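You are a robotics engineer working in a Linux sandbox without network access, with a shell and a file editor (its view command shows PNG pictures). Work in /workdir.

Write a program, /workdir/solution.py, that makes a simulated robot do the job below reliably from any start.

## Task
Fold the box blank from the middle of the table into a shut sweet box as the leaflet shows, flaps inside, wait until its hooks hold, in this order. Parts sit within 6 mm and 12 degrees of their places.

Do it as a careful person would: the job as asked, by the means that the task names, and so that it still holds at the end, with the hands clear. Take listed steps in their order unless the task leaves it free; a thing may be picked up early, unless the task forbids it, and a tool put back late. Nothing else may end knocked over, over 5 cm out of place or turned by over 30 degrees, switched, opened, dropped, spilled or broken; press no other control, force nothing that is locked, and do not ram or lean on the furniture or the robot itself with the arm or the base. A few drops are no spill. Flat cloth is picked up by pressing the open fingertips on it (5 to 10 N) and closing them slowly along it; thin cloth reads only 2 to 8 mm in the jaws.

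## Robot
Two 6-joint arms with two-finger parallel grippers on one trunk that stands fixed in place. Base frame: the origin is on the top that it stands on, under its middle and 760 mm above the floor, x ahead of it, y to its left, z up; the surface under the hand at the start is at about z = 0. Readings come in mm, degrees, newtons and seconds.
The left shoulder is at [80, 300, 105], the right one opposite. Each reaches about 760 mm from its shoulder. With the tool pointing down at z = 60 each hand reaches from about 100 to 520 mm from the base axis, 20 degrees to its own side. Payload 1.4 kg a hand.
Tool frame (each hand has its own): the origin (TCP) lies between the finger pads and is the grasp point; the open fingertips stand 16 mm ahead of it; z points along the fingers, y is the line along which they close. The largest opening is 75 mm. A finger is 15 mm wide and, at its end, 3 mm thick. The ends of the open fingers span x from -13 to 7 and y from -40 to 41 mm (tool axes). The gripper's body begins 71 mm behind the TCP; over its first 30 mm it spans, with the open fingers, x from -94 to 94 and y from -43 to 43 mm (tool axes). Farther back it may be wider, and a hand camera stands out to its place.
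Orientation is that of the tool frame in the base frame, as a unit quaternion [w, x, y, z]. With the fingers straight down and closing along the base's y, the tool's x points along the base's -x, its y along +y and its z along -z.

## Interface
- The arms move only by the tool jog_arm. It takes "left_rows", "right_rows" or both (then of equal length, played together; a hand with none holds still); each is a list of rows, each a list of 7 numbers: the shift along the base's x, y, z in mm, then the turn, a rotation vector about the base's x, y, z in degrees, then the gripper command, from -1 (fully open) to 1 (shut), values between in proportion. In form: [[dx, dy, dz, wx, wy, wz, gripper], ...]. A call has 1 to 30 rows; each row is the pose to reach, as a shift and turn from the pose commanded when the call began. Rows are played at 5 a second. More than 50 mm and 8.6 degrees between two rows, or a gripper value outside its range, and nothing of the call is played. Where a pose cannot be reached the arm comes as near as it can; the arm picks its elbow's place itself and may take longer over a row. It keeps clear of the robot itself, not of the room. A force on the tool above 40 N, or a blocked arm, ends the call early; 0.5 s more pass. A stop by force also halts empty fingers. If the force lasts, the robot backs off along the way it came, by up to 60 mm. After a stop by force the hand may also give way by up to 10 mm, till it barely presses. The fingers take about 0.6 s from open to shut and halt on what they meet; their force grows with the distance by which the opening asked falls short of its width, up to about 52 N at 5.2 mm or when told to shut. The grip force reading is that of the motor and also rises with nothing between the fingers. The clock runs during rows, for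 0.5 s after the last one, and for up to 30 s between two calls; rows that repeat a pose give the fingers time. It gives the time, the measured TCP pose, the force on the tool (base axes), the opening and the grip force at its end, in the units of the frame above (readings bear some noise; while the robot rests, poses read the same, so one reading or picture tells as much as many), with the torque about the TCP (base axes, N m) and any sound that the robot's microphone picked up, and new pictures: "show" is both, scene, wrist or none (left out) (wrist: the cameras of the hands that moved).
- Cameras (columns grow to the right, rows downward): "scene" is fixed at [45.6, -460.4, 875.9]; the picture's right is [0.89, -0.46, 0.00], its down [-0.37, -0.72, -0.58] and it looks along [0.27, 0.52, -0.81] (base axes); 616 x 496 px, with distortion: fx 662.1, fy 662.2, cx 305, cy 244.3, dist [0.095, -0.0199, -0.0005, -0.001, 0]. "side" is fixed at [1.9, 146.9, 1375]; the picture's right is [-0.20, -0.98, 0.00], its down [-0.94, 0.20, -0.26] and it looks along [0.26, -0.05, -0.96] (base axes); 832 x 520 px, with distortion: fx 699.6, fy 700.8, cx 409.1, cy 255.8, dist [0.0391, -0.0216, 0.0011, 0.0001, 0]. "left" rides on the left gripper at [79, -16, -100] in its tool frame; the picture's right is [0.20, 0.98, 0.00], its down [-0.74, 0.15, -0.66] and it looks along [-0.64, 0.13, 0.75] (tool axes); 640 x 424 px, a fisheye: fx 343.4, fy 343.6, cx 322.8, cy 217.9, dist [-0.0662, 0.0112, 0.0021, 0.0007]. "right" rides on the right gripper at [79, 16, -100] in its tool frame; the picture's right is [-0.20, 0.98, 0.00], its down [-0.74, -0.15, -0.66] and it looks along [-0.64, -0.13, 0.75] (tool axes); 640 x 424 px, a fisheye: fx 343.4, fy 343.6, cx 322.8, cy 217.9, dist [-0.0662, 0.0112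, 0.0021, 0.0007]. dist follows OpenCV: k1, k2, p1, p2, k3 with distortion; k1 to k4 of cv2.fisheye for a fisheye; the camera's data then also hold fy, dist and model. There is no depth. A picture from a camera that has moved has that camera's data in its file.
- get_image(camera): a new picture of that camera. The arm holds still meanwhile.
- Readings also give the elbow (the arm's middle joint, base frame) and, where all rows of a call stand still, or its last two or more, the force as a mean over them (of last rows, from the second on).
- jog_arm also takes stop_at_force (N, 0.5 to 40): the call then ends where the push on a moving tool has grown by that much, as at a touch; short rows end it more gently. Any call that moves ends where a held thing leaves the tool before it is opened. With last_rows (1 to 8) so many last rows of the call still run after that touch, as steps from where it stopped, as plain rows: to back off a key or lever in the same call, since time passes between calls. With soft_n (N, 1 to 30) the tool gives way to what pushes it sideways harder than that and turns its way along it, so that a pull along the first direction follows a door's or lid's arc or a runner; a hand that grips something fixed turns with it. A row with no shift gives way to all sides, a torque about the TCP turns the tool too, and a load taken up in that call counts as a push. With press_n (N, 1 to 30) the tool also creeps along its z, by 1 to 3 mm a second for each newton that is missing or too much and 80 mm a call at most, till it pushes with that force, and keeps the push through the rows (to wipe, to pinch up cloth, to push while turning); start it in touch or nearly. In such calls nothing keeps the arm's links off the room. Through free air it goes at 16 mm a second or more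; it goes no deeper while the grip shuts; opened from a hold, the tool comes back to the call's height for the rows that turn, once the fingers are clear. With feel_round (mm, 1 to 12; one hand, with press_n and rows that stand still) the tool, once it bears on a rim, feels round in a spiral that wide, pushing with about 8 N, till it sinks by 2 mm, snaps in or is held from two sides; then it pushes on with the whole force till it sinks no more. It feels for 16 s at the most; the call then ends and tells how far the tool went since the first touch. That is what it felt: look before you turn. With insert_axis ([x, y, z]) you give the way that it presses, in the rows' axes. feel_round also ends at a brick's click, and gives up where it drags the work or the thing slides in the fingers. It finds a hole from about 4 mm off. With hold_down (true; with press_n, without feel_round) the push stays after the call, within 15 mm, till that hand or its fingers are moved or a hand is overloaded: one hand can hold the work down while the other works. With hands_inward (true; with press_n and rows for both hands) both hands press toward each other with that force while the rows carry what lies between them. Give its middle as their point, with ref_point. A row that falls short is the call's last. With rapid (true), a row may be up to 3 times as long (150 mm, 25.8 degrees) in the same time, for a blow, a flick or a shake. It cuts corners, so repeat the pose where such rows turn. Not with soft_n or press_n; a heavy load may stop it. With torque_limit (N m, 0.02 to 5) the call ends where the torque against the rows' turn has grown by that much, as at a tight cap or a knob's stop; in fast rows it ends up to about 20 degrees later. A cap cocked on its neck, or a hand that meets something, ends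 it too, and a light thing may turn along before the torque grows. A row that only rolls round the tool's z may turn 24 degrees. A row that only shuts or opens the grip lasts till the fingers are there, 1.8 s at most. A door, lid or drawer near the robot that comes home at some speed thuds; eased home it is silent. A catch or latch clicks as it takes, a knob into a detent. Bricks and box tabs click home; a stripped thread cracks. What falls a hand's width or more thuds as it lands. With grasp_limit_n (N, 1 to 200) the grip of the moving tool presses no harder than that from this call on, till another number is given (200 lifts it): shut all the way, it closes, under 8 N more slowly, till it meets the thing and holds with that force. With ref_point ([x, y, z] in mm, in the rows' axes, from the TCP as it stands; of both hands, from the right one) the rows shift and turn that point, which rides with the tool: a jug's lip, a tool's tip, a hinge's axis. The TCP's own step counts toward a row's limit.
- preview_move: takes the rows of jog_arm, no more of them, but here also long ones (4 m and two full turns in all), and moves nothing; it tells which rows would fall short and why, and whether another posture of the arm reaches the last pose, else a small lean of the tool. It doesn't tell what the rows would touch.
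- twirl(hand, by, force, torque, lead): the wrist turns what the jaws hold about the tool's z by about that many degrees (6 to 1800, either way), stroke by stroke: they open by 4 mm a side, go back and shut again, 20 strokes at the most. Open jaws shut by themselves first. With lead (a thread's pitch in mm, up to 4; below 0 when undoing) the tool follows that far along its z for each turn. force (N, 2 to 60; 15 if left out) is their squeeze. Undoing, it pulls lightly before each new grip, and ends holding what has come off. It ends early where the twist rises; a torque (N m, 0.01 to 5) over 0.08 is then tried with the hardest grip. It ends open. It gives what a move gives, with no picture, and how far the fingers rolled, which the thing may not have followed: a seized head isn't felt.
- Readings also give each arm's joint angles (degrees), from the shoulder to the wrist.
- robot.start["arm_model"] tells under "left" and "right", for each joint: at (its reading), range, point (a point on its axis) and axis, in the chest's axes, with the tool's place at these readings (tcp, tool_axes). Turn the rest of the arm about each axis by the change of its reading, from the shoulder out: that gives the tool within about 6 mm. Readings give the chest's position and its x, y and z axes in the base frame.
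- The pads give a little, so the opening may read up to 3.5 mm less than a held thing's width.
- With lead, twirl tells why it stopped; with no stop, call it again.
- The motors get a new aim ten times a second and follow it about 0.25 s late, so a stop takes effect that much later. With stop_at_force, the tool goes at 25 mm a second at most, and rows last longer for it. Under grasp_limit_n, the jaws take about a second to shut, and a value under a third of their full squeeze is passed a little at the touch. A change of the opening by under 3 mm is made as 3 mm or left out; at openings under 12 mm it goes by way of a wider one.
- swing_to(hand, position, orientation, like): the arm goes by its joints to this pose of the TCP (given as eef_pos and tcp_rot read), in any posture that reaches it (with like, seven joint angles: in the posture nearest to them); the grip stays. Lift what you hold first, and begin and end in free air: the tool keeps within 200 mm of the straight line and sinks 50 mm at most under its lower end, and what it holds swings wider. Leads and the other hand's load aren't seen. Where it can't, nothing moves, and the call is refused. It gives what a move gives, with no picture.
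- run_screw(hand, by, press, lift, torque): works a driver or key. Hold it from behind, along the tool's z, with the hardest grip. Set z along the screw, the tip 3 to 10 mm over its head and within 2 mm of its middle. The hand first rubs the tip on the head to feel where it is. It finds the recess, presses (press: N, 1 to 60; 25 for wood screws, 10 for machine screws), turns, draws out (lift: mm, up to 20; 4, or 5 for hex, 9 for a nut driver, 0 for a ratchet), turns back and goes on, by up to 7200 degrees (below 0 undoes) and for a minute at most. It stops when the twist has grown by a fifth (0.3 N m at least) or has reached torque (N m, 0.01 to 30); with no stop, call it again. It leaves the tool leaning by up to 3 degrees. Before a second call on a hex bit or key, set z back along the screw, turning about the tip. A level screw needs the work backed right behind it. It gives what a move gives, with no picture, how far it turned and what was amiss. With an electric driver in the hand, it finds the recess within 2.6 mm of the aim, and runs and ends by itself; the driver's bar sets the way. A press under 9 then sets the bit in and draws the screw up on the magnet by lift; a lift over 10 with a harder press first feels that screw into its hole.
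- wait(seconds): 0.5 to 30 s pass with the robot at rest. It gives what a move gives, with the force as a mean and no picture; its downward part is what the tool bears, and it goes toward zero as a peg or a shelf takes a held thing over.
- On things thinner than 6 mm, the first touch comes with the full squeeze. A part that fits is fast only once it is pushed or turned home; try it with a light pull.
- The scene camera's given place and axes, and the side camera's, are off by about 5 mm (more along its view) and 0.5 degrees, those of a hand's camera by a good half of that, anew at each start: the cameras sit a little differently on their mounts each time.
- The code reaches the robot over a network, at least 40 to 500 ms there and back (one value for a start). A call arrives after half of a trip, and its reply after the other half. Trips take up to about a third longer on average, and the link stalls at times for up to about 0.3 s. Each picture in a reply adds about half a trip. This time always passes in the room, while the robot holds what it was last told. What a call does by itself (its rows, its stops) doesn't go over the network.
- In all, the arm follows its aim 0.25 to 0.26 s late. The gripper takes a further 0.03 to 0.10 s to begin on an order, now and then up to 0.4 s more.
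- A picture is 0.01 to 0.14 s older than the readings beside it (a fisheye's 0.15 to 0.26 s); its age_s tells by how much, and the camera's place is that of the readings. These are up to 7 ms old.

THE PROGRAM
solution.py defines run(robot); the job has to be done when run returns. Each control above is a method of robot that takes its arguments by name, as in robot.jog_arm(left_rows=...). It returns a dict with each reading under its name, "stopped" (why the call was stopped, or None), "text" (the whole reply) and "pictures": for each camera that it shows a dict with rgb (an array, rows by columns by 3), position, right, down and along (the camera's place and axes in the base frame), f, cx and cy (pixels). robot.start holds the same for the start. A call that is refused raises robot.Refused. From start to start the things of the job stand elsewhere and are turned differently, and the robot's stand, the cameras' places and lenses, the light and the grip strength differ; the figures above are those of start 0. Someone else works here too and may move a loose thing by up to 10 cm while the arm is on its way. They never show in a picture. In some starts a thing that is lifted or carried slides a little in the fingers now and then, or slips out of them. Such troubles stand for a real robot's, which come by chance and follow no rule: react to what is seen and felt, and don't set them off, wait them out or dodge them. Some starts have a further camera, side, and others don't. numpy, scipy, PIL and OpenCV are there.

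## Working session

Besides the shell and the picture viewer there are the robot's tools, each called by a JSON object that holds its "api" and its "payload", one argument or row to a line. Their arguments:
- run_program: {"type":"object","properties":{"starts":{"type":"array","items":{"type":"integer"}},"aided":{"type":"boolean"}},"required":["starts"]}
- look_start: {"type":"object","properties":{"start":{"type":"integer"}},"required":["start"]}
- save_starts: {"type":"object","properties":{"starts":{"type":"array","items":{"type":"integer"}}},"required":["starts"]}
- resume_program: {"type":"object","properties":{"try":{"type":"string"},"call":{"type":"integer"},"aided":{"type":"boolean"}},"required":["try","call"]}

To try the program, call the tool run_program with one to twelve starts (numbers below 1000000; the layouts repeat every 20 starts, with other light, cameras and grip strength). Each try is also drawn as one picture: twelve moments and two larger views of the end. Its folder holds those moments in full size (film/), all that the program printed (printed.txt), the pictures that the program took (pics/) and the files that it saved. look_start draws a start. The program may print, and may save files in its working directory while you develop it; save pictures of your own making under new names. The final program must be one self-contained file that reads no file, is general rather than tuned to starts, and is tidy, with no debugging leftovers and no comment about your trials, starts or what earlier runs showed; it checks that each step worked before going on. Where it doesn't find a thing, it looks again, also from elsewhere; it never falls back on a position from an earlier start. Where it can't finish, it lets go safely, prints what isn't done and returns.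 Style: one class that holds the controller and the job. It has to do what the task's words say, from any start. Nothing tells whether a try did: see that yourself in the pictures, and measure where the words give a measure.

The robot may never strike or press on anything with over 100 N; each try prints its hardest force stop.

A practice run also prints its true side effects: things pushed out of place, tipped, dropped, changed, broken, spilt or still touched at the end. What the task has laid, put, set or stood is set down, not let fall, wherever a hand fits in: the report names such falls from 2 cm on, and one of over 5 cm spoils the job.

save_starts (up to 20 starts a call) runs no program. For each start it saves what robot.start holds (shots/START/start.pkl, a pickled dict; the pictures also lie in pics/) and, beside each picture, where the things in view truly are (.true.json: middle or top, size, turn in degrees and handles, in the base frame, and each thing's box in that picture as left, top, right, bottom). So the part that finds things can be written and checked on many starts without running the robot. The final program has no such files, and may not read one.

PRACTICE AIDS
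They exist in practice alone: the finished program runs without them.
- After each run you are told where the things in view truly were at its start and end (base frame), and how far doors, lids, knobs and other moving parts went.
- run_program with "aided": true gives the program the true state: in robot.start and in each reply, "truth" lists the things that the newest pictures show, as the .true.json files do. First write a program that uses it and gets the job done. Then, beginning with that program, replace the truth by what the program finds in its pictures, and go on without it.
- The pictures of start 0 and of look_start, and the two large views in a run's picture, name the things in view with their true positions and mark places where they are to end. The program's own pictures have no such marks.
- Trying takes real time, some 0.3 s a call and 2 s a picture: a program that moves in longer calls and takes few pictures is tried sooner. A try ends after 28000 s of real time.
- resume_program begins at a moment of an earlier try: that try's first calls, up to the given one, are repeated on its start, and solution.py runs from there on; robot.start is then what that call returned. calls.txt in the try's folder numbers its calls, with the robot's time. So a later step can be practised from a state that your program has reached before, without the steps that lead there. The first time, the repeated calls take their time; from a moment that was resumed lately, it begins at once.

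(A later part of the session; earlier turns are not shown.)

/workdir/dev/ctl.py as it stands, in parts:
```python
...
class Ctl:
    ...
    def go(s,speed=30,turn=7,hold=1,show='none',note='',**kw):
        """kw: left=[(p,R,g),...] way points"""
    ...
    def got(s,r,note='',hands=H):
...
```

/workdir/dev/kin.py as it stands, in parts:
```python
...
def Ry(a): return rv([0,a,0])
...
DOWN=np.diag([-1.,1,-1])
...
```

{"api": "run_program", "payload": {
  "starts": [0],
  "aided": true
}}

```text
start 0: the program crashed; ended at 7 s after 4 calls; force stops 0; side effects: none; picture: runs/003_start0/film.png
truly, at the start (base frame, mm): box blank middle [290.0, -10.0, 1.0], turned -81.0 degrees; far front hook tab middle [426.0, 342.0, 26.0], turned to 20.0 degrees (shut 90.0, open 0.0); far lid corner tab middle [359.0, 224.0, 14.0], turned to 16.0 degrees (shut 90.0, open 0.0); far front hook tab middle [355.0, 400.0, 12.0], turned to -0.0 degrees (shut 90.0, open 0.0); far end wall middle [478.0, 396.0, 25.0], turned to 22.0 degrees (shut 90.0, open 0.0); front wall middle [342.0, 408.0, 20.0], turned to 13.0 degrees (shut 90.0, open 0.0); near lid corner tab middle [343.0, 399.0, 3.0], turned to 0.0 degrees (shut 90.0, open 0.0); near lid corner tab middle [334.0, 395.0, 2.0], turned to 0.0 degrees (shut 90.0, open 0.0); near lid corner tab middle [337.0, 410.0, 4.0], turned to 0.0 degrees (shut 90.0, open 0.0); mobile phone middle [311.0, -378.0, 5.0], turned -93.0 degrees; far lid side flap middle [367.0, 161.0, 11.0], turned to 33.9 degrees (shut 90.0, open 0.0); near lid corner tab middle [300.0, 392.0, 1.0], turned to 0.0 degrees (shut 90.0, open 0.0); tuck flap middle [256.0, 210.0, 9.0], turned to 34.0 degrees (shut 90.0, open 0.0);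 box blank middle [392.0, 468.0, 16.0], turned -130.0 degrees; near lid side flap middle [603.0, -261.0, 139.0], turned to 88.7 degrees (shut 90.0, open 0.0); front wall middle [322.0, 462.0, 14.0], turned to -0.0 degrees (shut 90.0, open 0.0)
truly, at the end (base frame, mm): box blank middle [290.0, -10.0, 1.0], turned -81.0 degrees; far back hook tab middle [384.0, 82.0, 8.0], turned to 24.0 degrees (shut 90.0, open 0.0); mobile phone middle [311.0, -378.0, 5.0], turned -93.0 degrees; far end wall middle [400.0, 7.0, 11.0], turned to 23.9 degrees (shut 90.0, open 0.0); far lid side flap middle [367.0, 161.0, 11.0], turned to 33.9 degrees (shut 90.0, open 0.0); far lid corner tab middle [558.0, -78.0, 140.0], turned to 89.1 degrees (shut 90.0, open 0.0); near lid side flap middle [603.0, -261.0, 139.0], turned to 88.7 degrees (shut 90.0, open 0.0); far lid corner tab middle [359.0, 224.0, 14.0], turned to 16.0 degrees (shut 90.0, open 0.0); far front hook tab middle [406.0, -59.0, 20.0], turned to 10.0 degrees (shut 90.0, open 0.0); box folding leaflet middle [662.0, 207.0, 133.0], turned -88.0 degrees; tuck flap middle [642.0, -53.0, 142.0], turned to 90.6 degrees (shut 90.0, open 0.0); far lid side flap middle [558.0, -111.0, 137.0], turned to 88.7 degrees (shut 90.0, open 0.0); far lid side flap middle [579.0, -99.0, 84.0], turned to 88.7 degrees (shut 90.0, open 0.0); tuck flap middle [663.0, -40.0, 87.0], turned to 88.4 degrees (shut 90.0, open 0.0); far lid side flap middle [616.0, -332.0, 33.0], turned to 88.7 degrees (shut 90.0, open 0.0); near lid side flap middle [599.0, -431.0, 138.0], turned to 88.7 degrees (shut 90.0, open 0.0)
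truly, parts that move: far front hook tab turns from 90 (shut) to 0 (open) degrees: 20 at the start, 20 to 20 on the way, 20 at the end; far lid corner tab turns from 90 (shut) to 0 (open) degrees: 16 at the start, 16 to 16 on the way, 16 at the end; far front hook tab turns from 90 (shut) to 0 (open) degrees: -0 at the start, -0 to -0 on the way, -0 at the end; far end wall turns from 90 (shut) to 0 (open) degrees: 22 at the start, 22 to 23.9 on the way, 23.9 at the end; front wall turns from 90 (shut) to 0 (open) degrees: 13 at the start, 13 to 13 on the way, 13 at the end; near lid corner tab turns from 90 (shut) to 0 (open) degrees: 0 at the start, 0 to 0 on the way, 0 at the end; near lid corner tab turns from 90 (shut) to 0 (open) degrees: 0 at the start, 0 to 0 on the way, 0 at the end; near lid corner tab turns from 90 (shut) to 0 (open) degrees: 0 at the start, 0 to 0 on the way, 0 at the end
#1 t=1.5  | l cmd [440. 250. 170.] err [ 0.  -1.3 -1.1] [ 0.2  0.3 -0.2] F [-5.1, 0.5, -3.3] w 74.9
    T: box blank [290.0, -10.0, 1.0] -81.0 t0; far lid corner tab 16.0; far lid side flap 33.9; far back hook tab 24.0; tuck flap 34.0
#2 t=3.2  | l cmd [450. 180. 200.] err [ 0.2 -0.4  0.6] [-0.1 -0.2 -0.3] F [-3.1, 0.9, -2.2] w 74.9
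    T: box blank [290.0, -10.0, 1.0] -81.0 t0; far lid side flap 33.9; far lid corner tab 16.0; far back hook tab 24.0; far end wall 23.9; far front hook tab 10.0; front wall 51.5; tuck flap 34.0; lid 1.0
#3 t=5.0  | l cmd [470. 200. 140.] err [0.3 0.1 0.8] [ 0.1 -0.2  0.2] F [-4.3, 0.6, -1.4] w 74.9
    T: box blank [290.0, -10.0, 1.0] -81.0 t0; far lid corner tab 16.0; far lid side flap 33.9; far back hook tab 24.0; far end wall 23.9; tuck flap 34.0; lid 1.0
#4 t=6.9  | l cmd [470. 100. 140.] err [ 7.  -3.8  1.6] [-1.  -1.6 -0.3] F [4.9, -2.2, 0.8] w 74.9
    T: box blank [290.0, -10.0, 1.0] -81.0 t0; far back hook tab 24.0; far end wall 23.9; far lid side flap 33.9; far front hook tab 10.0; far lid corner tab 16.0
Traceback (most recent call last):
  File "solution.py", line 9, in run
    c.go(left=([490,100,210],Rz(10)@Ry(-25)@DOWN),show='wrist')
    ~~~~^^^^^^^^^^^^^^^^^^^^^^^^^^^^^^^^^^^^^^^^^^^^^^^^^^^^^^^
  File "/workdir/dev/ctl.py", line 38, in go
    raise RuntimeError(f'unreachable {note} {h} {p.round()} {q.round()} {e}')
RuntimeError: unreachable  left [477. 100. 163.] [ 26.  47.  28.  88. 101.  35.] 11.523236398973097
```

```bash
cd /workdir; d=$(ls -d runs/* | tail -1); echo $d; cut -c1-600 $d/printed.txt; ls $d/pics
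```

```text
runs/003_start0
#1 t=1.5  | l cmd [440. 250. 170.] err [ 0.  -1.3 -1.1] [ 0.2  0.3 -0.2] F [-5.1, 0.5, -3.3] w 74.9
    T: box blank [290.0, -10.0, 1.0] -81.0 t0; far lid corner tab 16.0; far lid side flap 33.9; far back hook tab 24.0; tuck flap 34.0
#2 t=3.2  | l cmd [450. 180. 200.] err [ 0.2 -0.4  0.6] [-0.1 -0.2 -0.3] F [-3.1, 0.9, -2.2] w 74.9
    T: box blank [290.0, -10.0, 1.0] -81.0 t0; far lid side flap 33.9; far lid corner tab 16.0; far back hook tab 24.0; far end wall 23.9; far front hook tab 10.0; front wall 51.5; tuck flap 34.0; lid 1.0
#3 t=5.0  | l cmd [470. 200. 140.] err [0.3 0.1 0.8] [ 0.1 -0.2  0.2] F [-4.3, 0.6, -1.4] w 74.9
    T: box blank [290.0, -10.0, 1.0] -81.0 t0; far lid corner tab 16.0; far lid side flap 33.9; far back hook tab 24.0; far end wall 23.9; tuck flap 34.0; lid 1.0
#4 t=6.9  | l cmd [470. 100. 140.] err [ 7.  -3.8  1.6] [-1.  -1.6 -0.3] F [4.9, -2.2, 0.8] w 74.9
    T: box blank [290.0, -10.0, 1.0] -81.0 t0; far back hook tab 24.0; far end wall 23.9; far lid side flap 33.9; far front hook tab 10.0; far lid corner tab 16.0
Traceback (most recent call last):
  File "solution.py", line 9, in run
    c.go(left=([490,100,210],Rz(10)@Ry(-25)@DOWN),show='wrist')
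    ~~~~^^^^^^^^^^^^^^^^^^^^^^^^^^^^^^^^^^^^^^^^^^^^^^^^^^^^^^^
  File "/workdir/dev/ctl.py", line 38, in go
    raise RuntimeError(f'unreachable {note} {h} {p.round()} {q.round()} {e}')
RuntimeError: unreachable  left [477. 100. 163.] [ 26.  47.  28.  88. 101.  35.] 11.523236398973097
000_left.json
000_left.png
000_right.json
000_right.png
000_scene.json
000_scene.png
000_side.json
000_side.png
001_left.json
001_left.png
002_left.json
002_left.png
003_left.json
003_left.png
004_left.json
004_left.png
```

```bash
cd /workdir; cat > dev/mont.py <<'EOF'
import sys,cv2,numpy as np,glob,os
# usage: mont.py out cols scale files...
out,cols,sc=sys.argv[1],int(sys.argv[2]),float(sys.argv[3])
fs=sys.argv[4:]
ims=[]
for f in fs:
    im=cv2.imread(f); im=cv2.resize(im,None,fx=sc,fy=sc,interpolation=cv2.INTER_CUBIC if sc>1 else cv2.INTER_AREA)
    cv2.putText(im,os.path.basename(f)[:-4],(5,18),0,0.55,(0,255,0),2); ims.append(im)
h=max(i.shape[0] for i in ims); w=max(i.shape[1] for i in ims)
ims=[cv2.copyMakeBorder(i,0,h-i.shape[0],0,w-i.shape[1],0) for i in ims]
while len(ims)%cols: ims.append(np.zeros((h,w,3),np.uint8))
cv2.imwrite(out,np.vstack([np.hstack(ims[j:j+cols]) for j in range(0,len(ims),cols)]))
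EOF
python3 dev/mont.py tmp/m.png 2 1.3 runs/003_start0/pics/00[1-4]_left.png
```

```text
(no output)
```

View /workdir/tmp/m.png

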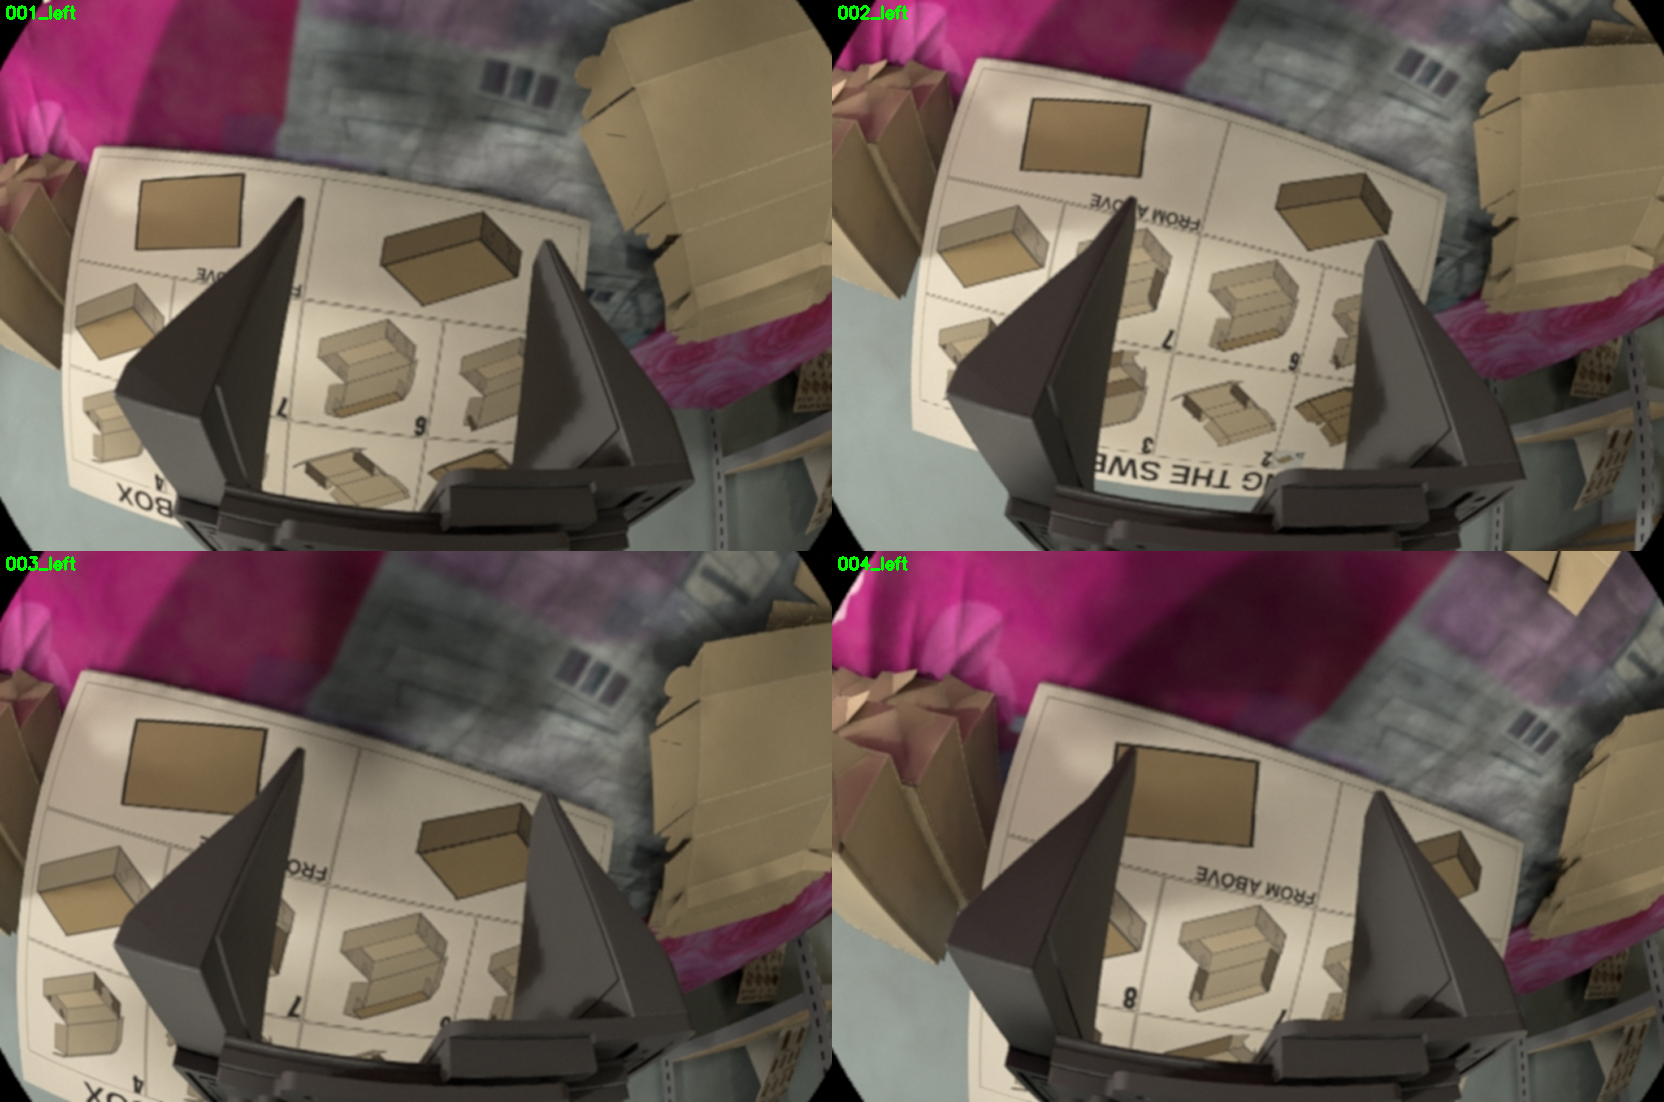

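```bash
cd /workdir; cat > solution.py <<'EOF'
import sys; sys.path.insert(0,'/workdir/dev')
from ctl import *
def run(robot):
    c=Ctl(robot)
    c.go(left=[([440,250,170],Ry(-30)@DOWN),([500,250,260],Ry(-75)@DOWN)],show='wrist')
    c.go(left=([520,130,260],Ry(-80)@DOWN),show='wrist')
    c.go(left=([520,130,200],Ry(-80)@DOWN),show='wrist')
    c.go(left=([520,250,200],Ry(-80)@DOWN),show='wrist')
    c.go(left=([400,200,170],Ry(-20)@DOWN))
    c.go(left=([330,130,120],DOWN),show='wrist')
    c.go(left=([260,100,100],DOWN),show='wrist')
    c.go(left=([330,250,120],DOWN))
    c.go(right=([330,-30,120],DOWN),show='wrist')
    c.go(right=([300,-10,60],DOWN),show='wrist')
    c.go(right=([400,0,80],DOWN),show='wrist')
    c.go(right=([200,-30,60],DOWN),show='wrist')
    c.go(right=([200,-30,60],DOWN,1),show='wrist')
    print(json.dumps(c.last.get('truth')))
    c.go(right=([400,-200,120],DOWN,1))
    c.go(right=([470,-200,130],Ry(-45)@DOWN,-1),show='wrist')
    c.go(right=([490,-260,130],Ry(-55)@DOWN,-1),show='wrist')
    print(robot.get_image(camera='scene').keys())
    c.got(robot.wait(seconds=1))
EOF
```

```text
(no output)
```

{"api": "run_program", "payload": {
  "starts": [0],
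  "aided": true
}}

```text
start 0: the program crashed; ended at 23 s after 10 calls; force stops 0; side effects: none; picture: runs/004_start0/film.png
truly, at the start (base frame, mm): box blank middle [290.0, -10.0, 1.0], turned -81.0 degrees; far front hook tab middle [426.0, 342.0, 26.0], turned to 20.0 degrees (shut 90.0, open 0.0); far lid corner tab middle [359.0, 224.0, 14.0], turned to 16.0 degrees (shut 90.0, open 0.0); far front hook tab middle [355.0, 400.0, 12.0], turned to -0.0 degrees (shut 90.0, open 0.0); far end wall middle [478.0, 396.0, 25.0], turned to 22.0 degrees (shut 90.0, open 0.0); front wall middle [342.0, 408.0, 20.0], turned to 13.0 degrees (shut 90.0, open 0.0); near lid corner tab middle [343.0, 399.0, 3.0], turned to 0.0 degrees (shut 90.0, open 0.0); near lid corner tab middle [334.0, 395.0, 2.0], turned to 0.0 degrees (shut 90.0, open 0.0); near lid corner tab middle [337.0, 410.0, 4.0], turned to 0.0 degrees (shut 90.0, open 0.0); mobile phone middle [311.0, -378.0, 5.0], turned -93.0 degrees; far lid side flap middle [367.0, 161.0, 11.0], turned to 33.9 degrees (shut 90.0, open 0.0); near lid corner tab middle [300.0, 392.0, 1.0], turned to 0.0 degrees (shut 90.0, open 0.0); tuck flap middle [256.0, 210.0, 9.0], turned to 34.0 degrees (shut 90.0, open 0.0); box blank middle [392.0, 468.0, 16.0], turned -130.0 degrees; near lid side flap middle [603.0, -261.0, 139.0], turned to 88.7 degrees (shut 90.0, open 0.0); front wall middle [322.0, 462.0, 14.0], turned to -0.0 degrees (shut 90.0, open 0.0)
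truly, at the end (base frame, mm): box blank middle [290.0, -10.0, 1.0], turned -81.0 degrees; front wall middle [301.0, -79.0, 20.0], turned to 51.5 degrees (shut 90.0, open 0.0); back wall middle [278.0, 68.0, 1.0], turned to -1.4 degrees (shut 90.0, open 0.0); far end wall middle [400.0, 7.0, 11.0], turned to 23.9 degrees (shut 90.0, open 0.0); far lid corner tab middle [359.0, 224.0, 14.0], turned to 16.0 degrees (shut 90.0, open 0.0); far front hook tab middle [406.0, -59.0, 20.0], turned to 10.0 degrees (shut 90.0, open 0.0); near end wall middle [183.0, -27.0, 16.0], turned to 37.8 degrees (shut 90.0, open 0.0); far back hook tab middle [384.0, 82.0, 8.0], turned to 24.0 degrees (shut 90.0, open 0.0); near front hook tab middle [194.0, -89.0, 22.0], turned to 20.0 degrees (shut 90.0, open 0.0); near back hook tab middle [181.0, 51.0, 17.0], turned to 61.9 degrees (shut 90.0, open 0.0); tuck flap middle [256.0, 210.0, 9.0], turned to 34.0 degrees (shut 90.0, open 0.0); far lid side flap middle [367.0, 161.0, 11.0], turned to 33.9 degrees (shut 90.0, open 0.0); far front hook tab middle [426.0, 342.0, 26.0], turned to 20.0 degrees (shut 90.0, open 0.0); lid middle [266.0, 145.0, 1.0], turned to 1.0 degrees (shut 90.0, open 0.0); far front hook tab middle [355.0, 400.0, 12.0], turned to -0.0 degrees (shut 90.0, open 0.0); front wall middle [342.0, 408.0, 20.0], turned to 13.0 degrees (shut 90.0, open 0.0)
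truly, parts that move: far front hook tab turns from 90 (shut) to 0 (open) degrees: 20 at the start, 20 to 20 on the way, 20 at the end; far lid corner tab turns from 90 (shut) to 0 (open) degrees: 16 at the start, 16 to 89.1 on the way, 16 at the end; far front hook tab turns from 90 (shut) to 0 (open) degrees: -0 at the start, -0 to -0 on the way, -0 at the end; far end wall turns from 90 (shut) to 0 (open) degrees: 22 at the start, 22 to 23.9 on the way, 23.9 at the end; front wall turns from 90 (shut) to 0 (open) degrees: 13 at the start, 13 to 13 on the way, 13 at the end; near lid corner tab turns from 90 (shut) to 0 (open) degrees: 0 at the start, 0 to 0 on the way, 0 at the end; near lid corner tab turns from 90 (shut) to 0 (open) degrees: 0 at the start, 0 to 0 on the way, 0 at the end; near lid corner tab turns from 90 (shut) to 0 (open) degrees: 0 at the start, 0 to 0 on the way, 0 at the end
 flap 34.0; lid 1.0; back wall -1.4; far end wall 23.9
#6 t=13.6  | l cmd [330. 130. 120.] err [ 0.3 -0.3 -0.2] [ 0.2 -0.2 -0.1] F [2.1, -0.9, 0.5] w 74.9
    T: box blank [290.0, -10.0, 1.0] -81.0 t0; far lid side flap 33.9; far back hook tab 24.0; lid 1.0; far lid corner tab 16.0; back wall -1.4; tuck flap 34.0; far end wall 23.9; near lid side flap 31.9; near back hook tab 61.9; near lid corner tab 41.9; far front hook tab 10.0; front wall 51.5
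#7 t=15.3  | l cmd [260. 100. 100.] err [-0.7  0.   0.6] [ 0.3  0.1 -0.2] F [2.5, -2.4, 0.1] w 74.9
    T: box blank [290.0, -10.0, 1.0] -81.0 t0; lid 1.0; back wall -1.4; near back hook tab 61.9; near lid side flap 31.9; tuck flap 34.0; far lid side flap 33.9; far back hook tab 24.0; near lid corner tab 41.9; far lid corner tab 16.0; near end wall 37.8; far end wall 23.9; front wall 51.5; near front hook tab 20.0
#8 t=17.7  | l cmd [330. 250. 120.] err [0.3 1.3 0.9] [ 0.3 -0.5  0.1] F [-2.8, 0.1, -1.4] w 74.9
    T: box blank [290.0, -10.0, 1.0] -81.0 t0; far lid corner tab 16.0; tuck flap 34.0; far lid side flap 33.9; lid 1.0; near lid corner tab 41.9; far back hook tab 24.0
#9 t=20.7  | r cmd [330. -30. 120.] err [ 0.2  0.3 -0.9] [ 0.2 -0.1  0.1] F [-2.8, -2.9, -1.4] w 74.9
    T: box blank [290.0, -10.0, 1.0] -81.0 t0; far lid corner tab 16.0; front wall 51.5; far front hook tab 10.0; far end wall 23.9; tuck flap 34.0; far lid side flap 33.9; back wall -1.4; far back hook tab 24.0; lid 1.0; near front hook tab 20.0; near end wall 37.8
#10 t=22.4  | r cmd [300. -10.  60.] err [-0.5  0.1 -0.7] [-0.   0.3  0.1] F [2.7, 3.7, 0.8] w 74.9
    T: box blank [290.0, -10.0, 1.0] -81.0 t0; front wall 51.5; back wall -1.4; far end wall 23.9; far lid corner tab 16.0; far front hook tab 10.0; near end wall 37.8; far back hook tab 24.0; near front hook tab 20.0; near back hook tab 61.9; tuck flap 34.0; far lid side flap 33.9; lid 1.0
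Traceback (most recent call last):
  File "solution.py", line 15, in run
    c.go(right=([400,0,80],DOWN),show='wrist')
    ~~~~^^^^^^^^^^^^^^^^^^^^^^^^^^^^^^^^^^^^^^
  File "/workdir/dev/ctl.py", line 38, in go
    raise RuntimeError(f'unreachable {note} {h} {p.round()} {q.round()} {e}')
RuntimeError: unreachable  right [400.   0.  80.] [38. 62. 19. 88. 90. 38.] 52.79948078290972
```

```bash
cd /workdir; d=$(ls -d runs/* | tail -1); echo $d; ls $d/pics | grep png | tr '\n' ' '; python3 - <<EOF
import cv2,numpy as np
ims=[cv2.rotate(cv2.imread(f'$d/pics/00{i}_left.png'),cv2.ROTATE_180)[150:] for i in (1,2,3,4)]
cv2.imwrite('tmp/m.png',cv2.resize(np.vstack([np.hstack(ims[:2]),np.hstack(ims[2:])]),None,fx=1.5,fy=1.5,interpolation=cv2.INTER_CUBIC))
EOF
```

```text
runs/004_start0
000_left.png 000_right.png 000_scene.png 000_side.png 001_left.png 002_left.png 004_left.png 005_left.png 008_left.png 009_left.png 012_right.png 013_right.png [ WARN:0@0.023] global loadsave.cpp:275 findDecoder imread_('runs/004_start0/pics/003_left.png'): can't open/read file: check file path/integrity
Traceback (most recent call last):
  File "<stdin>", line 2, in <module>
TypeError: 'NoneType' object is not subscriptable
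```

View /workdir/tmp/m.png

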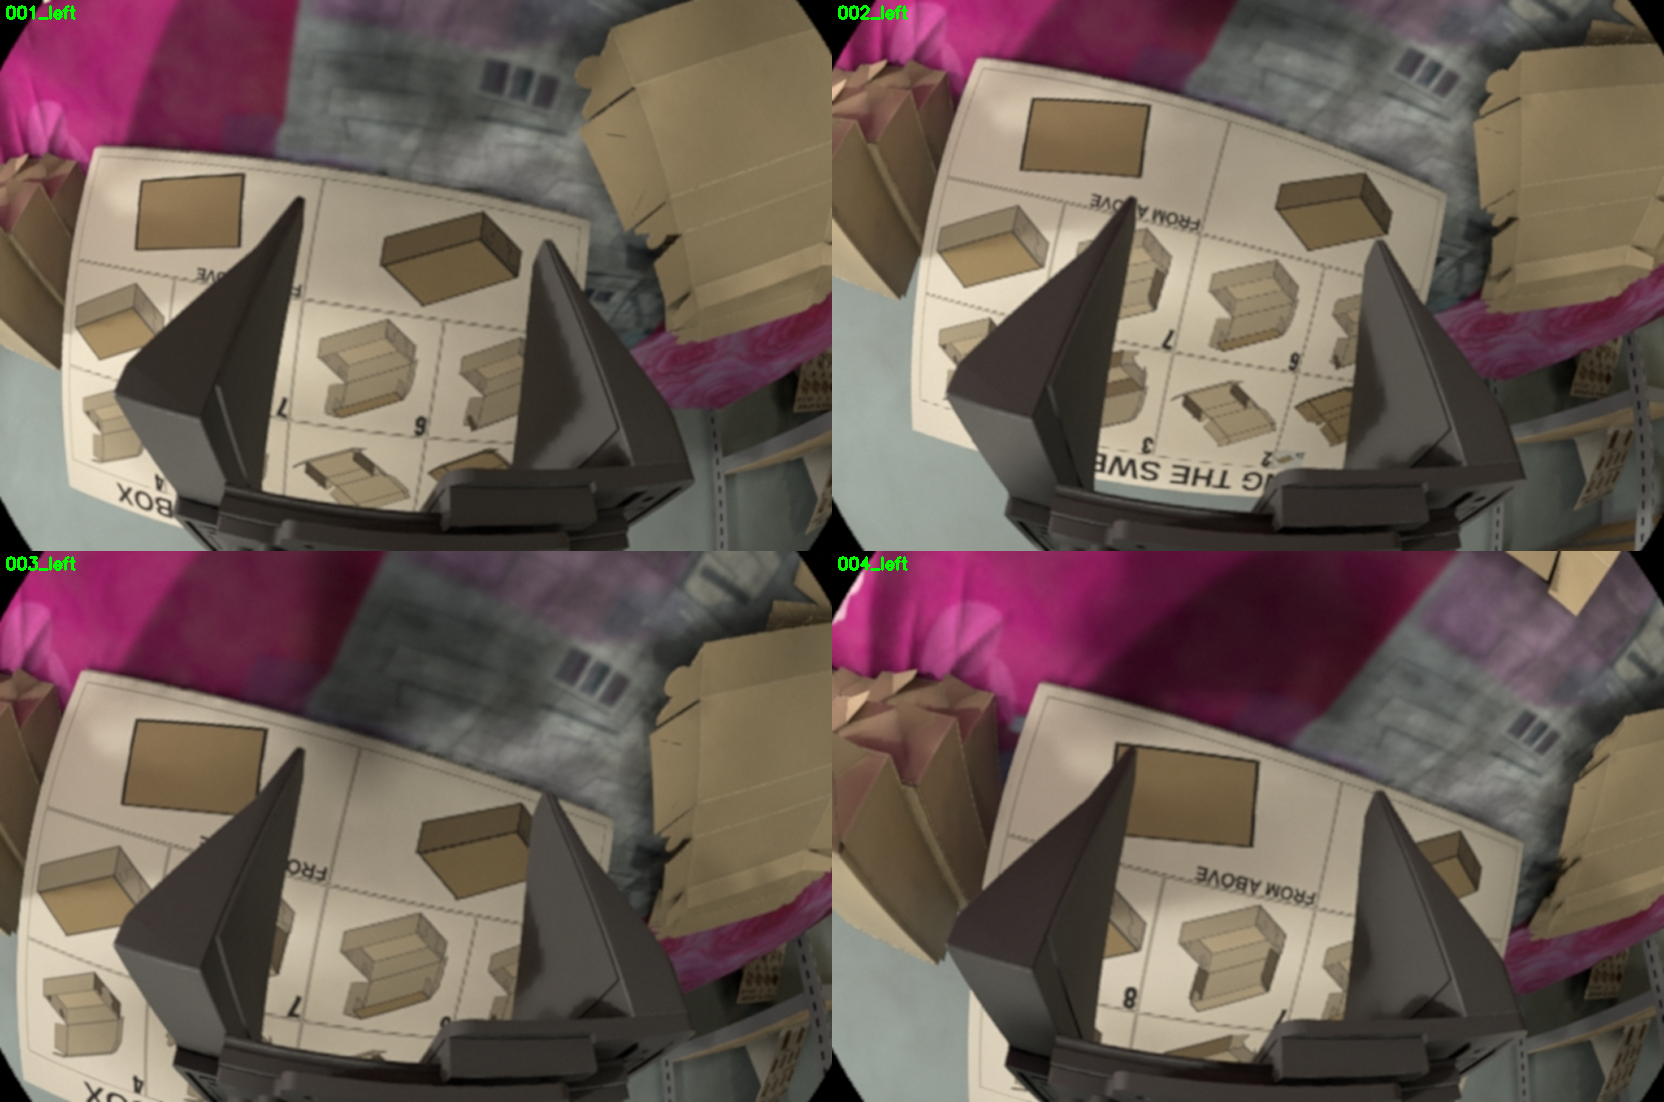

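```bash
cd /workdir; d=runs/004_start0; python3 - <<EOF
import cv2,numpy as np
ims=[cv2.rotate(cv2.imread(f'$d/pics/00{i}_left.png'),cv2.ROTATE_180)[110:] for i in (1,2,4,5)]
cv2.imwrite('tmp/m.png',cv2.resize(np.vstack([np.hstack(ims[:2]),np.hstack(ims[2:])]),None,fx=1.5,fy=1.5,interpolation=cv2.INTER_CUBIC))
EOF
python3 dev/mont.py tmp/m2.png 2 1.2 $d/pics/00[89]_left.png $d/pics/01[23]_right.png
```

```text
(no output)
```

View /workdir/tmp/m.png

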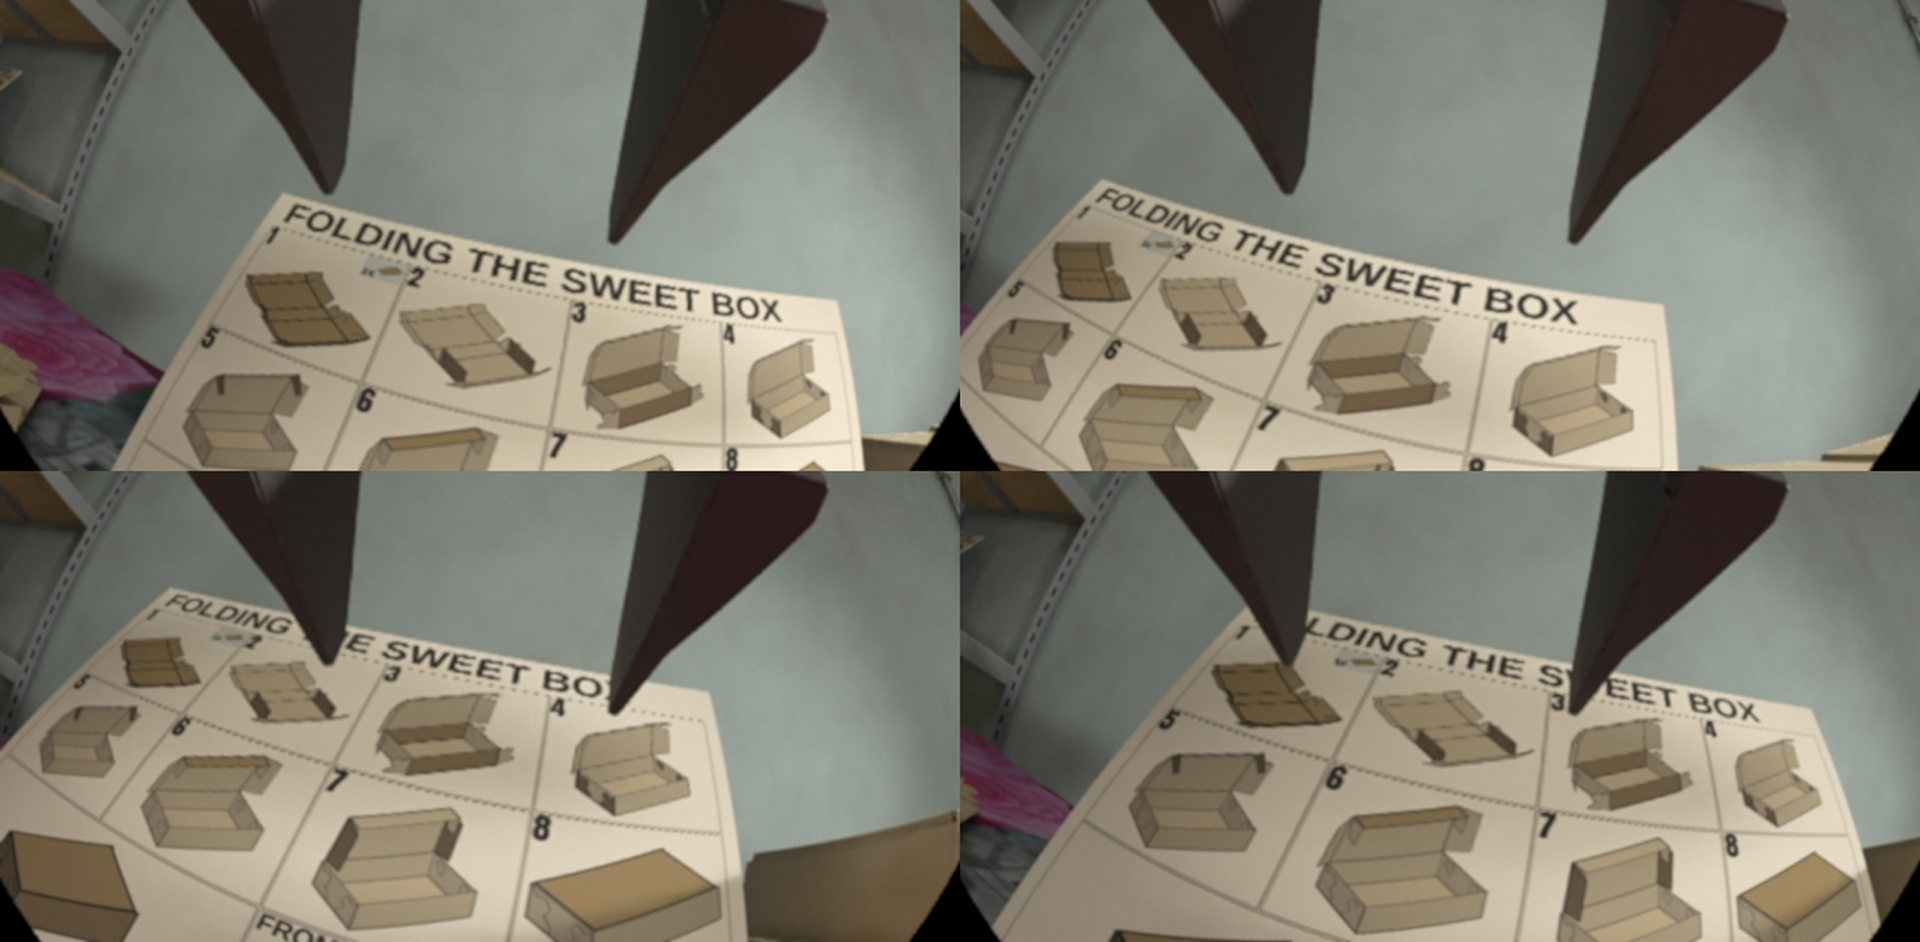

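View /workdir/tmp/m2.png

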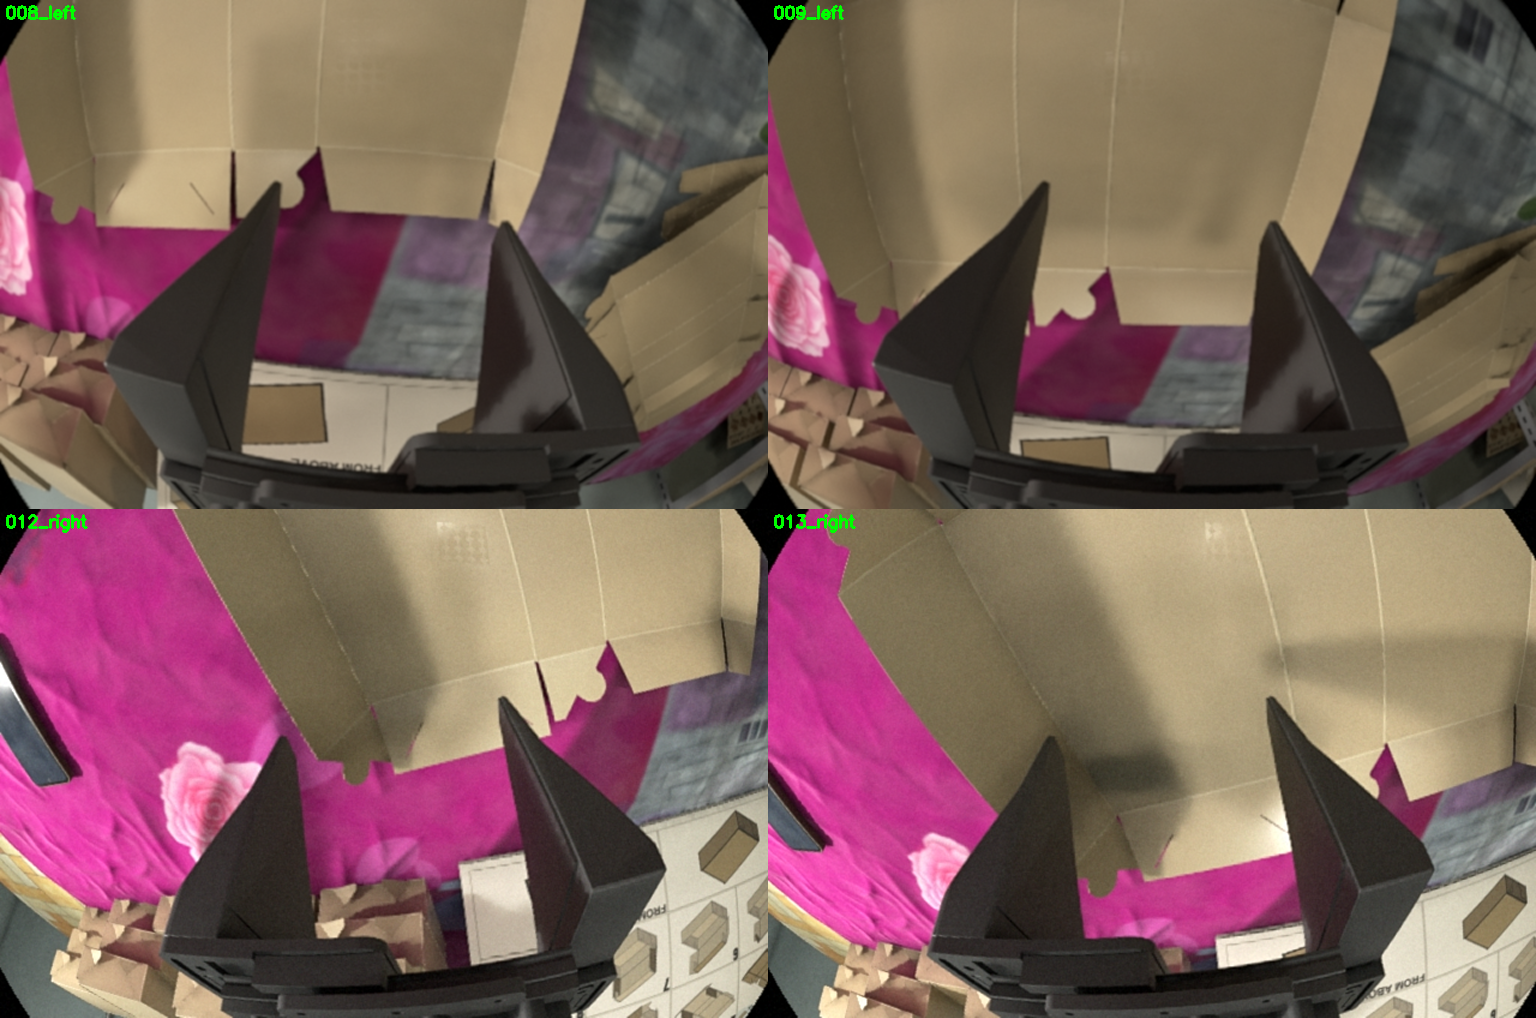

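```bash
cd /workdir; cat > solution.py <<'EOF'
import sys; sys.path.insert(0,'/workdir/dev')
from ctl import *
def run(robot):
    c=Ctl(robot); c.truth=lambda r:None
    c.go(left=[([440,250,170],Ry(-30)@DOWN),([500,250,260],Ry(-75)@DOWN)])
    c.go(left=([600,80,290],Ry(-65)@DOWN),show='wrist')
    c.go(left=([600,140,290],Ry(-65)@DOWN),show='wrist')
    c.go(left=([570,100,230],Ry(-65)@DOWN),show='wrist')
    c.go(left=[([500,250,260],Ry(-75)@DOWN),([400,300,170],Ry(-20)@DOWN)])
    c.go(right=([420,-250,120],Ry(-20)@DOWN,-1))
    c.go(right=([470,-200,150],Ry(-60)@DOWN,-1),show='wrist')
    c.go(right=([480,-260,200],Ry(-70)@DOWN,-1),show='wrist')
    c.go(right=([520,-260,210],Ry(-65)@DOWN,-1),show='wrist')
    c.go(right=([500,-130,220],Ry(-45)@DOWN,-1),show='wrist')
    c.go(right=([560,-250,220],Ry(-45)@DOWN,-1),show='wrist')
    pickle.dump(c.last['truth'],open('truth.pkl','wb'))
EOF
```

```text
(no output)
```

{"api": "run_program", "payload": {
  "starts": [2],
  "aided": true
}}

```text
start 2: the program ran to its end; ended at 21 s after 11 calls; force stops 0; side effects: none; picture: runs/005_start2/film.png
truly, at the start (base frame, mm): box blank middle [340.0, -10.0, 1.0], turned -81.0 degrees; far lid corner tab middle [409.0, 224.0, 14.0], turned to 16.0 degrees (shut 90.0, open 0.0); far front hook tab middle [476.0, 342.0, 26.0], turned to 20.0 degrees (shut 90.0, open 0.0); far front hook tab middle [405.0, 400.0, 12.0], turned to -0.0 degrees (shut 90.0, open 0.0); front wall middle [392.0, 408.0, 20.0], turned to 13.0 degrees (shut 90.0, open 0.0); near lid corner tab middle [384.0, 395.0, 2.0], turned to 0.0 degrees (shut 90.0, open 0.0); near lid corner tab middle [393.0, 399.0, 3.0], turned to 0.0 degrees (shut 90.0, open 0.0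); mobile phone middle [361.0, -378.0, 5.0], turned -93.0 degrees; near lid corner tab middle [350.0, 392.0, 1.0], turned to 0.0 degrees (shut 90.0, open 0.0); near lid corner tab middle [387.0, 410.0, 4.0], turned to 0.0 degrees (shut 90.0, open 0.0); tuck flap middle [306.0, 210.0, 9.0], turned to 34.0 degrees (shut 90.0, open 0.0); far lid side flap middle [417.0, 161.0, 11.0], turned to 33.9 degrees (shut 90.0, open 0.0); far end wall middle [528.0, 396.0, 25.0], turned to 22.0 degrees (shut 90.0, open 0.0); front wall middle [372.0, 462.0, 14.0], turned to -0.0 degrees (shut 90.0, open 0.0); box blank middle [442.0, 468.0, 16.0], turned -130.0 degrees; lid middle [316.0, 145.0, 1.0], turned to 1.0 degrees (shut 90.0, open 0.0)
truly, at the end (base frame, mm): box blank middle [340.0, -10.0, 1.0], turned -81.0 degrees; near lid side flap middle [653.0, -261.0, 139.0], turned to 88.7 degrees (shut 90.0, open 0.0); far front hook tab middle [476.0, 342.0, 26.0], turned to 20.0 degrees (shut 90.0, open 0.0); far lid side flap middle [608.0, -111.0, 137.0], turned to 88.7 degrees (shut 90.0, open 0.0); far lid corner tab middle [409.0, 224.0, 14.0], turned to 16.0 degrees (shut 90.0, open 0.0); far lid side flap middle [666.0, -240.0, 84.0], turned to 88.7 degrees (shut 90.0, open 0.0); front wall middle [392.0, 408.0, 20.0], turned to 13.0 degrees (shut 90.0, open 0.0); far front hook tab middle [405.0, 400.0, 12.0], turned to -0.0 degrees (shut 90.0, open 0.0); near lid corner tab middle [384.0, 395.0, 2.0], turned to 0.0 degrees (shut 90.0, open 0.0); near lid corner tab middle [393.0, 399.0, 3.0], turned to 0.0 degrees (shut 90.0, open 0.0); box lid middle [740.0, -257.0, 157.0], turned to 4.0 degrees (shut 0.0, open 150.0); near lid corner tab middle [350.0, 392.0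, 1.0], turned to 0.0 degrees (shut 90.0, open 0.0); near lid corner tab middle [387.0, 410.0, 4.0], turned to 0.0 degrees (shut 90.0, open 0.0); far lid corner tab middle [608.0, -78.0, 140.0], turned to 89.1 degrees (shut 90.0, open 0.0); tuck flap middle [306.0, 210.0, 9.0], turned to 34.0 degrees (shut 90.0, open 0.0); tuck flap middle [741.0, -311.0, 145.0], turned to 91.8 degrees (shut 90.0, open 0.0)
truly, parts that move: far lid corner tab turns from 90 (shut) to 0 (open) degrees: 16 at the start, 16 to 89.1 on the way, 16 at the end; far front hook tab turns from 90 (shut) to 0 (open) degrees: 20 at the start, 20 to 20 on the way, 20 at the end; far front hook tab turns from 90 (shut) to 0 (open) degrees: -0 at the start, -0 to -0 on the way, -0 at the end; front wall turns from 90 (shut) to 0 (open) degrees: 13 at the start, 13 to 13 on the way, 13 at the end; near lid corner tab turns from 90 (shut) to 0 (open) degrees: 0 at the start, 0 to 0 on the way, 0 at the end; near lid corner tab turns from 90 (shut) to 0 (open) degrees: 0 at the start, 0 to 0 on the way, 0 at the end; near lid corner tab turns from 90 (shut) to 0 (open) degrees: 0 at the start, 0 to 0 on the way, 0 at the end; near lid corner tab turns from 90 (shut) to 0 (open) degrees: 0 at the start, 0 to 0 on the way, 0 at the end
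#1 t=3.2  | l cmd [500. 250. 260.] err [ 0.   0.5 -0.9] [-0.   0.4 -0.2] F [0.7, -0.7, 0.3] w 75.1
#2 t=5.3  | l cmd [600.  80. 290.] err [-0.1 -0.9 -0.3] [ 0.  -0.3  0. ] F [-6.7, 3.7, -5.9] w 75.1
#3 t=6.5  | l cmd [600. 140. 290.] err [-0.6 -0.3 -1.4] [0.1 0.2 0.2] F [4.9, -1.4, 2.4] w 75.1
#4 t=7.9  | l cmd [570. 100. 230.] err [-0.8 -0.4 -1.1] [ 0.2  0.2 -0.1] F [7.1, -3.8, 2.8] w 75.1
#5 t=11.5  | l cmd [400. 300. 170.] err [0.5 0.4 0.3] [ 0.2 -0.4  0.3] F [-0.5, -0.8, 0.5] w 75.1
#6 t=12.9  | r cmd [ 420. -250.  120.] err [-0.2  0.4 -0.2] [0.4 0.2 0.2] F [3.1, 0.4, 0.1] w 75.1
#7 t=14.8  | r cmd [ 470. -200.  150.] err [-0.5  0.9 -0.1] [ 0.1 -0.  -0.2] F [-2.4, -0.8, -1.8] w 75.1
#8 t=16.2  | r cmd [ 480. -260.  200.] err [ 0.3 -1.2 -0.9] [ 0.   0.4 -0.3] F [2.4, 0.4, 1.0] w 75.1
#9 t=17.4  | r cmd [ 520. -260.  210.] err [-0.3 -0.5  0.2] [-0.1 -0.1 -0.2] F [-2.1, -1.3, -0.7] w 75.1
#10 t=19.2  | r cmd [ 500. -130.  220.] err [0.2 1.4 1.4] [-0.  -0.   0.1] F [-3.4, -2.6, -2.8] w 75.1
#11 t=21.0  | r cmd [ 560. -250.  220.] err [ 0.1 -0.6 -0.4] [-0.2 -0.2 -0.3] F [-4.8, 0.2, -2.2] w 75.1
```

```bash
cd /workdir; d=$(ls -d runs/* | tail -1); echo $d; ls $d/pics | grep png | tr '\n' ' '; python3 - <<EOF
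import cv2,numpy as np,glob
fs=sorted(glob.glob('$d/pics/*_left.png'))[1:]
ims=[cv2.rotate(cv2.imread(f),cv2.ROTATE_180)[170:,130:560] for f in fs]
cv2.imwrite('tmp/m.png',cv2.resize(np.vstack(ims),None,fx=2.2,fy=2.2,interpolation=cv2.INTER_CUBIC))
fs=sorted(glob.glob('$d/pics/*_right.png'))[1:]
ims=[cv2.rotate(cv2.imread(f),cv2.ROTATE_180)[110:] for f in fs]
while len(ims)%2: ims.append(ims[0]*0)
cv2.imwrite('tmp/m2.png',cv2.resize(np.vstack([np.hstack(ims[i:i+2]) for i in range(0,len(ims),2)]),None,fx=1.5,fy=1.5,interpolation=cv2.INTER_CUBIC))
EOF
```

```text
runs/005_start2
000_left.png 000_right.png 000_scene.png 000_side.png 002_left.png 004_left.png 005_left.png 009_right.png 010_right.png 011_right.png 013_right.png 014_right.png 
```

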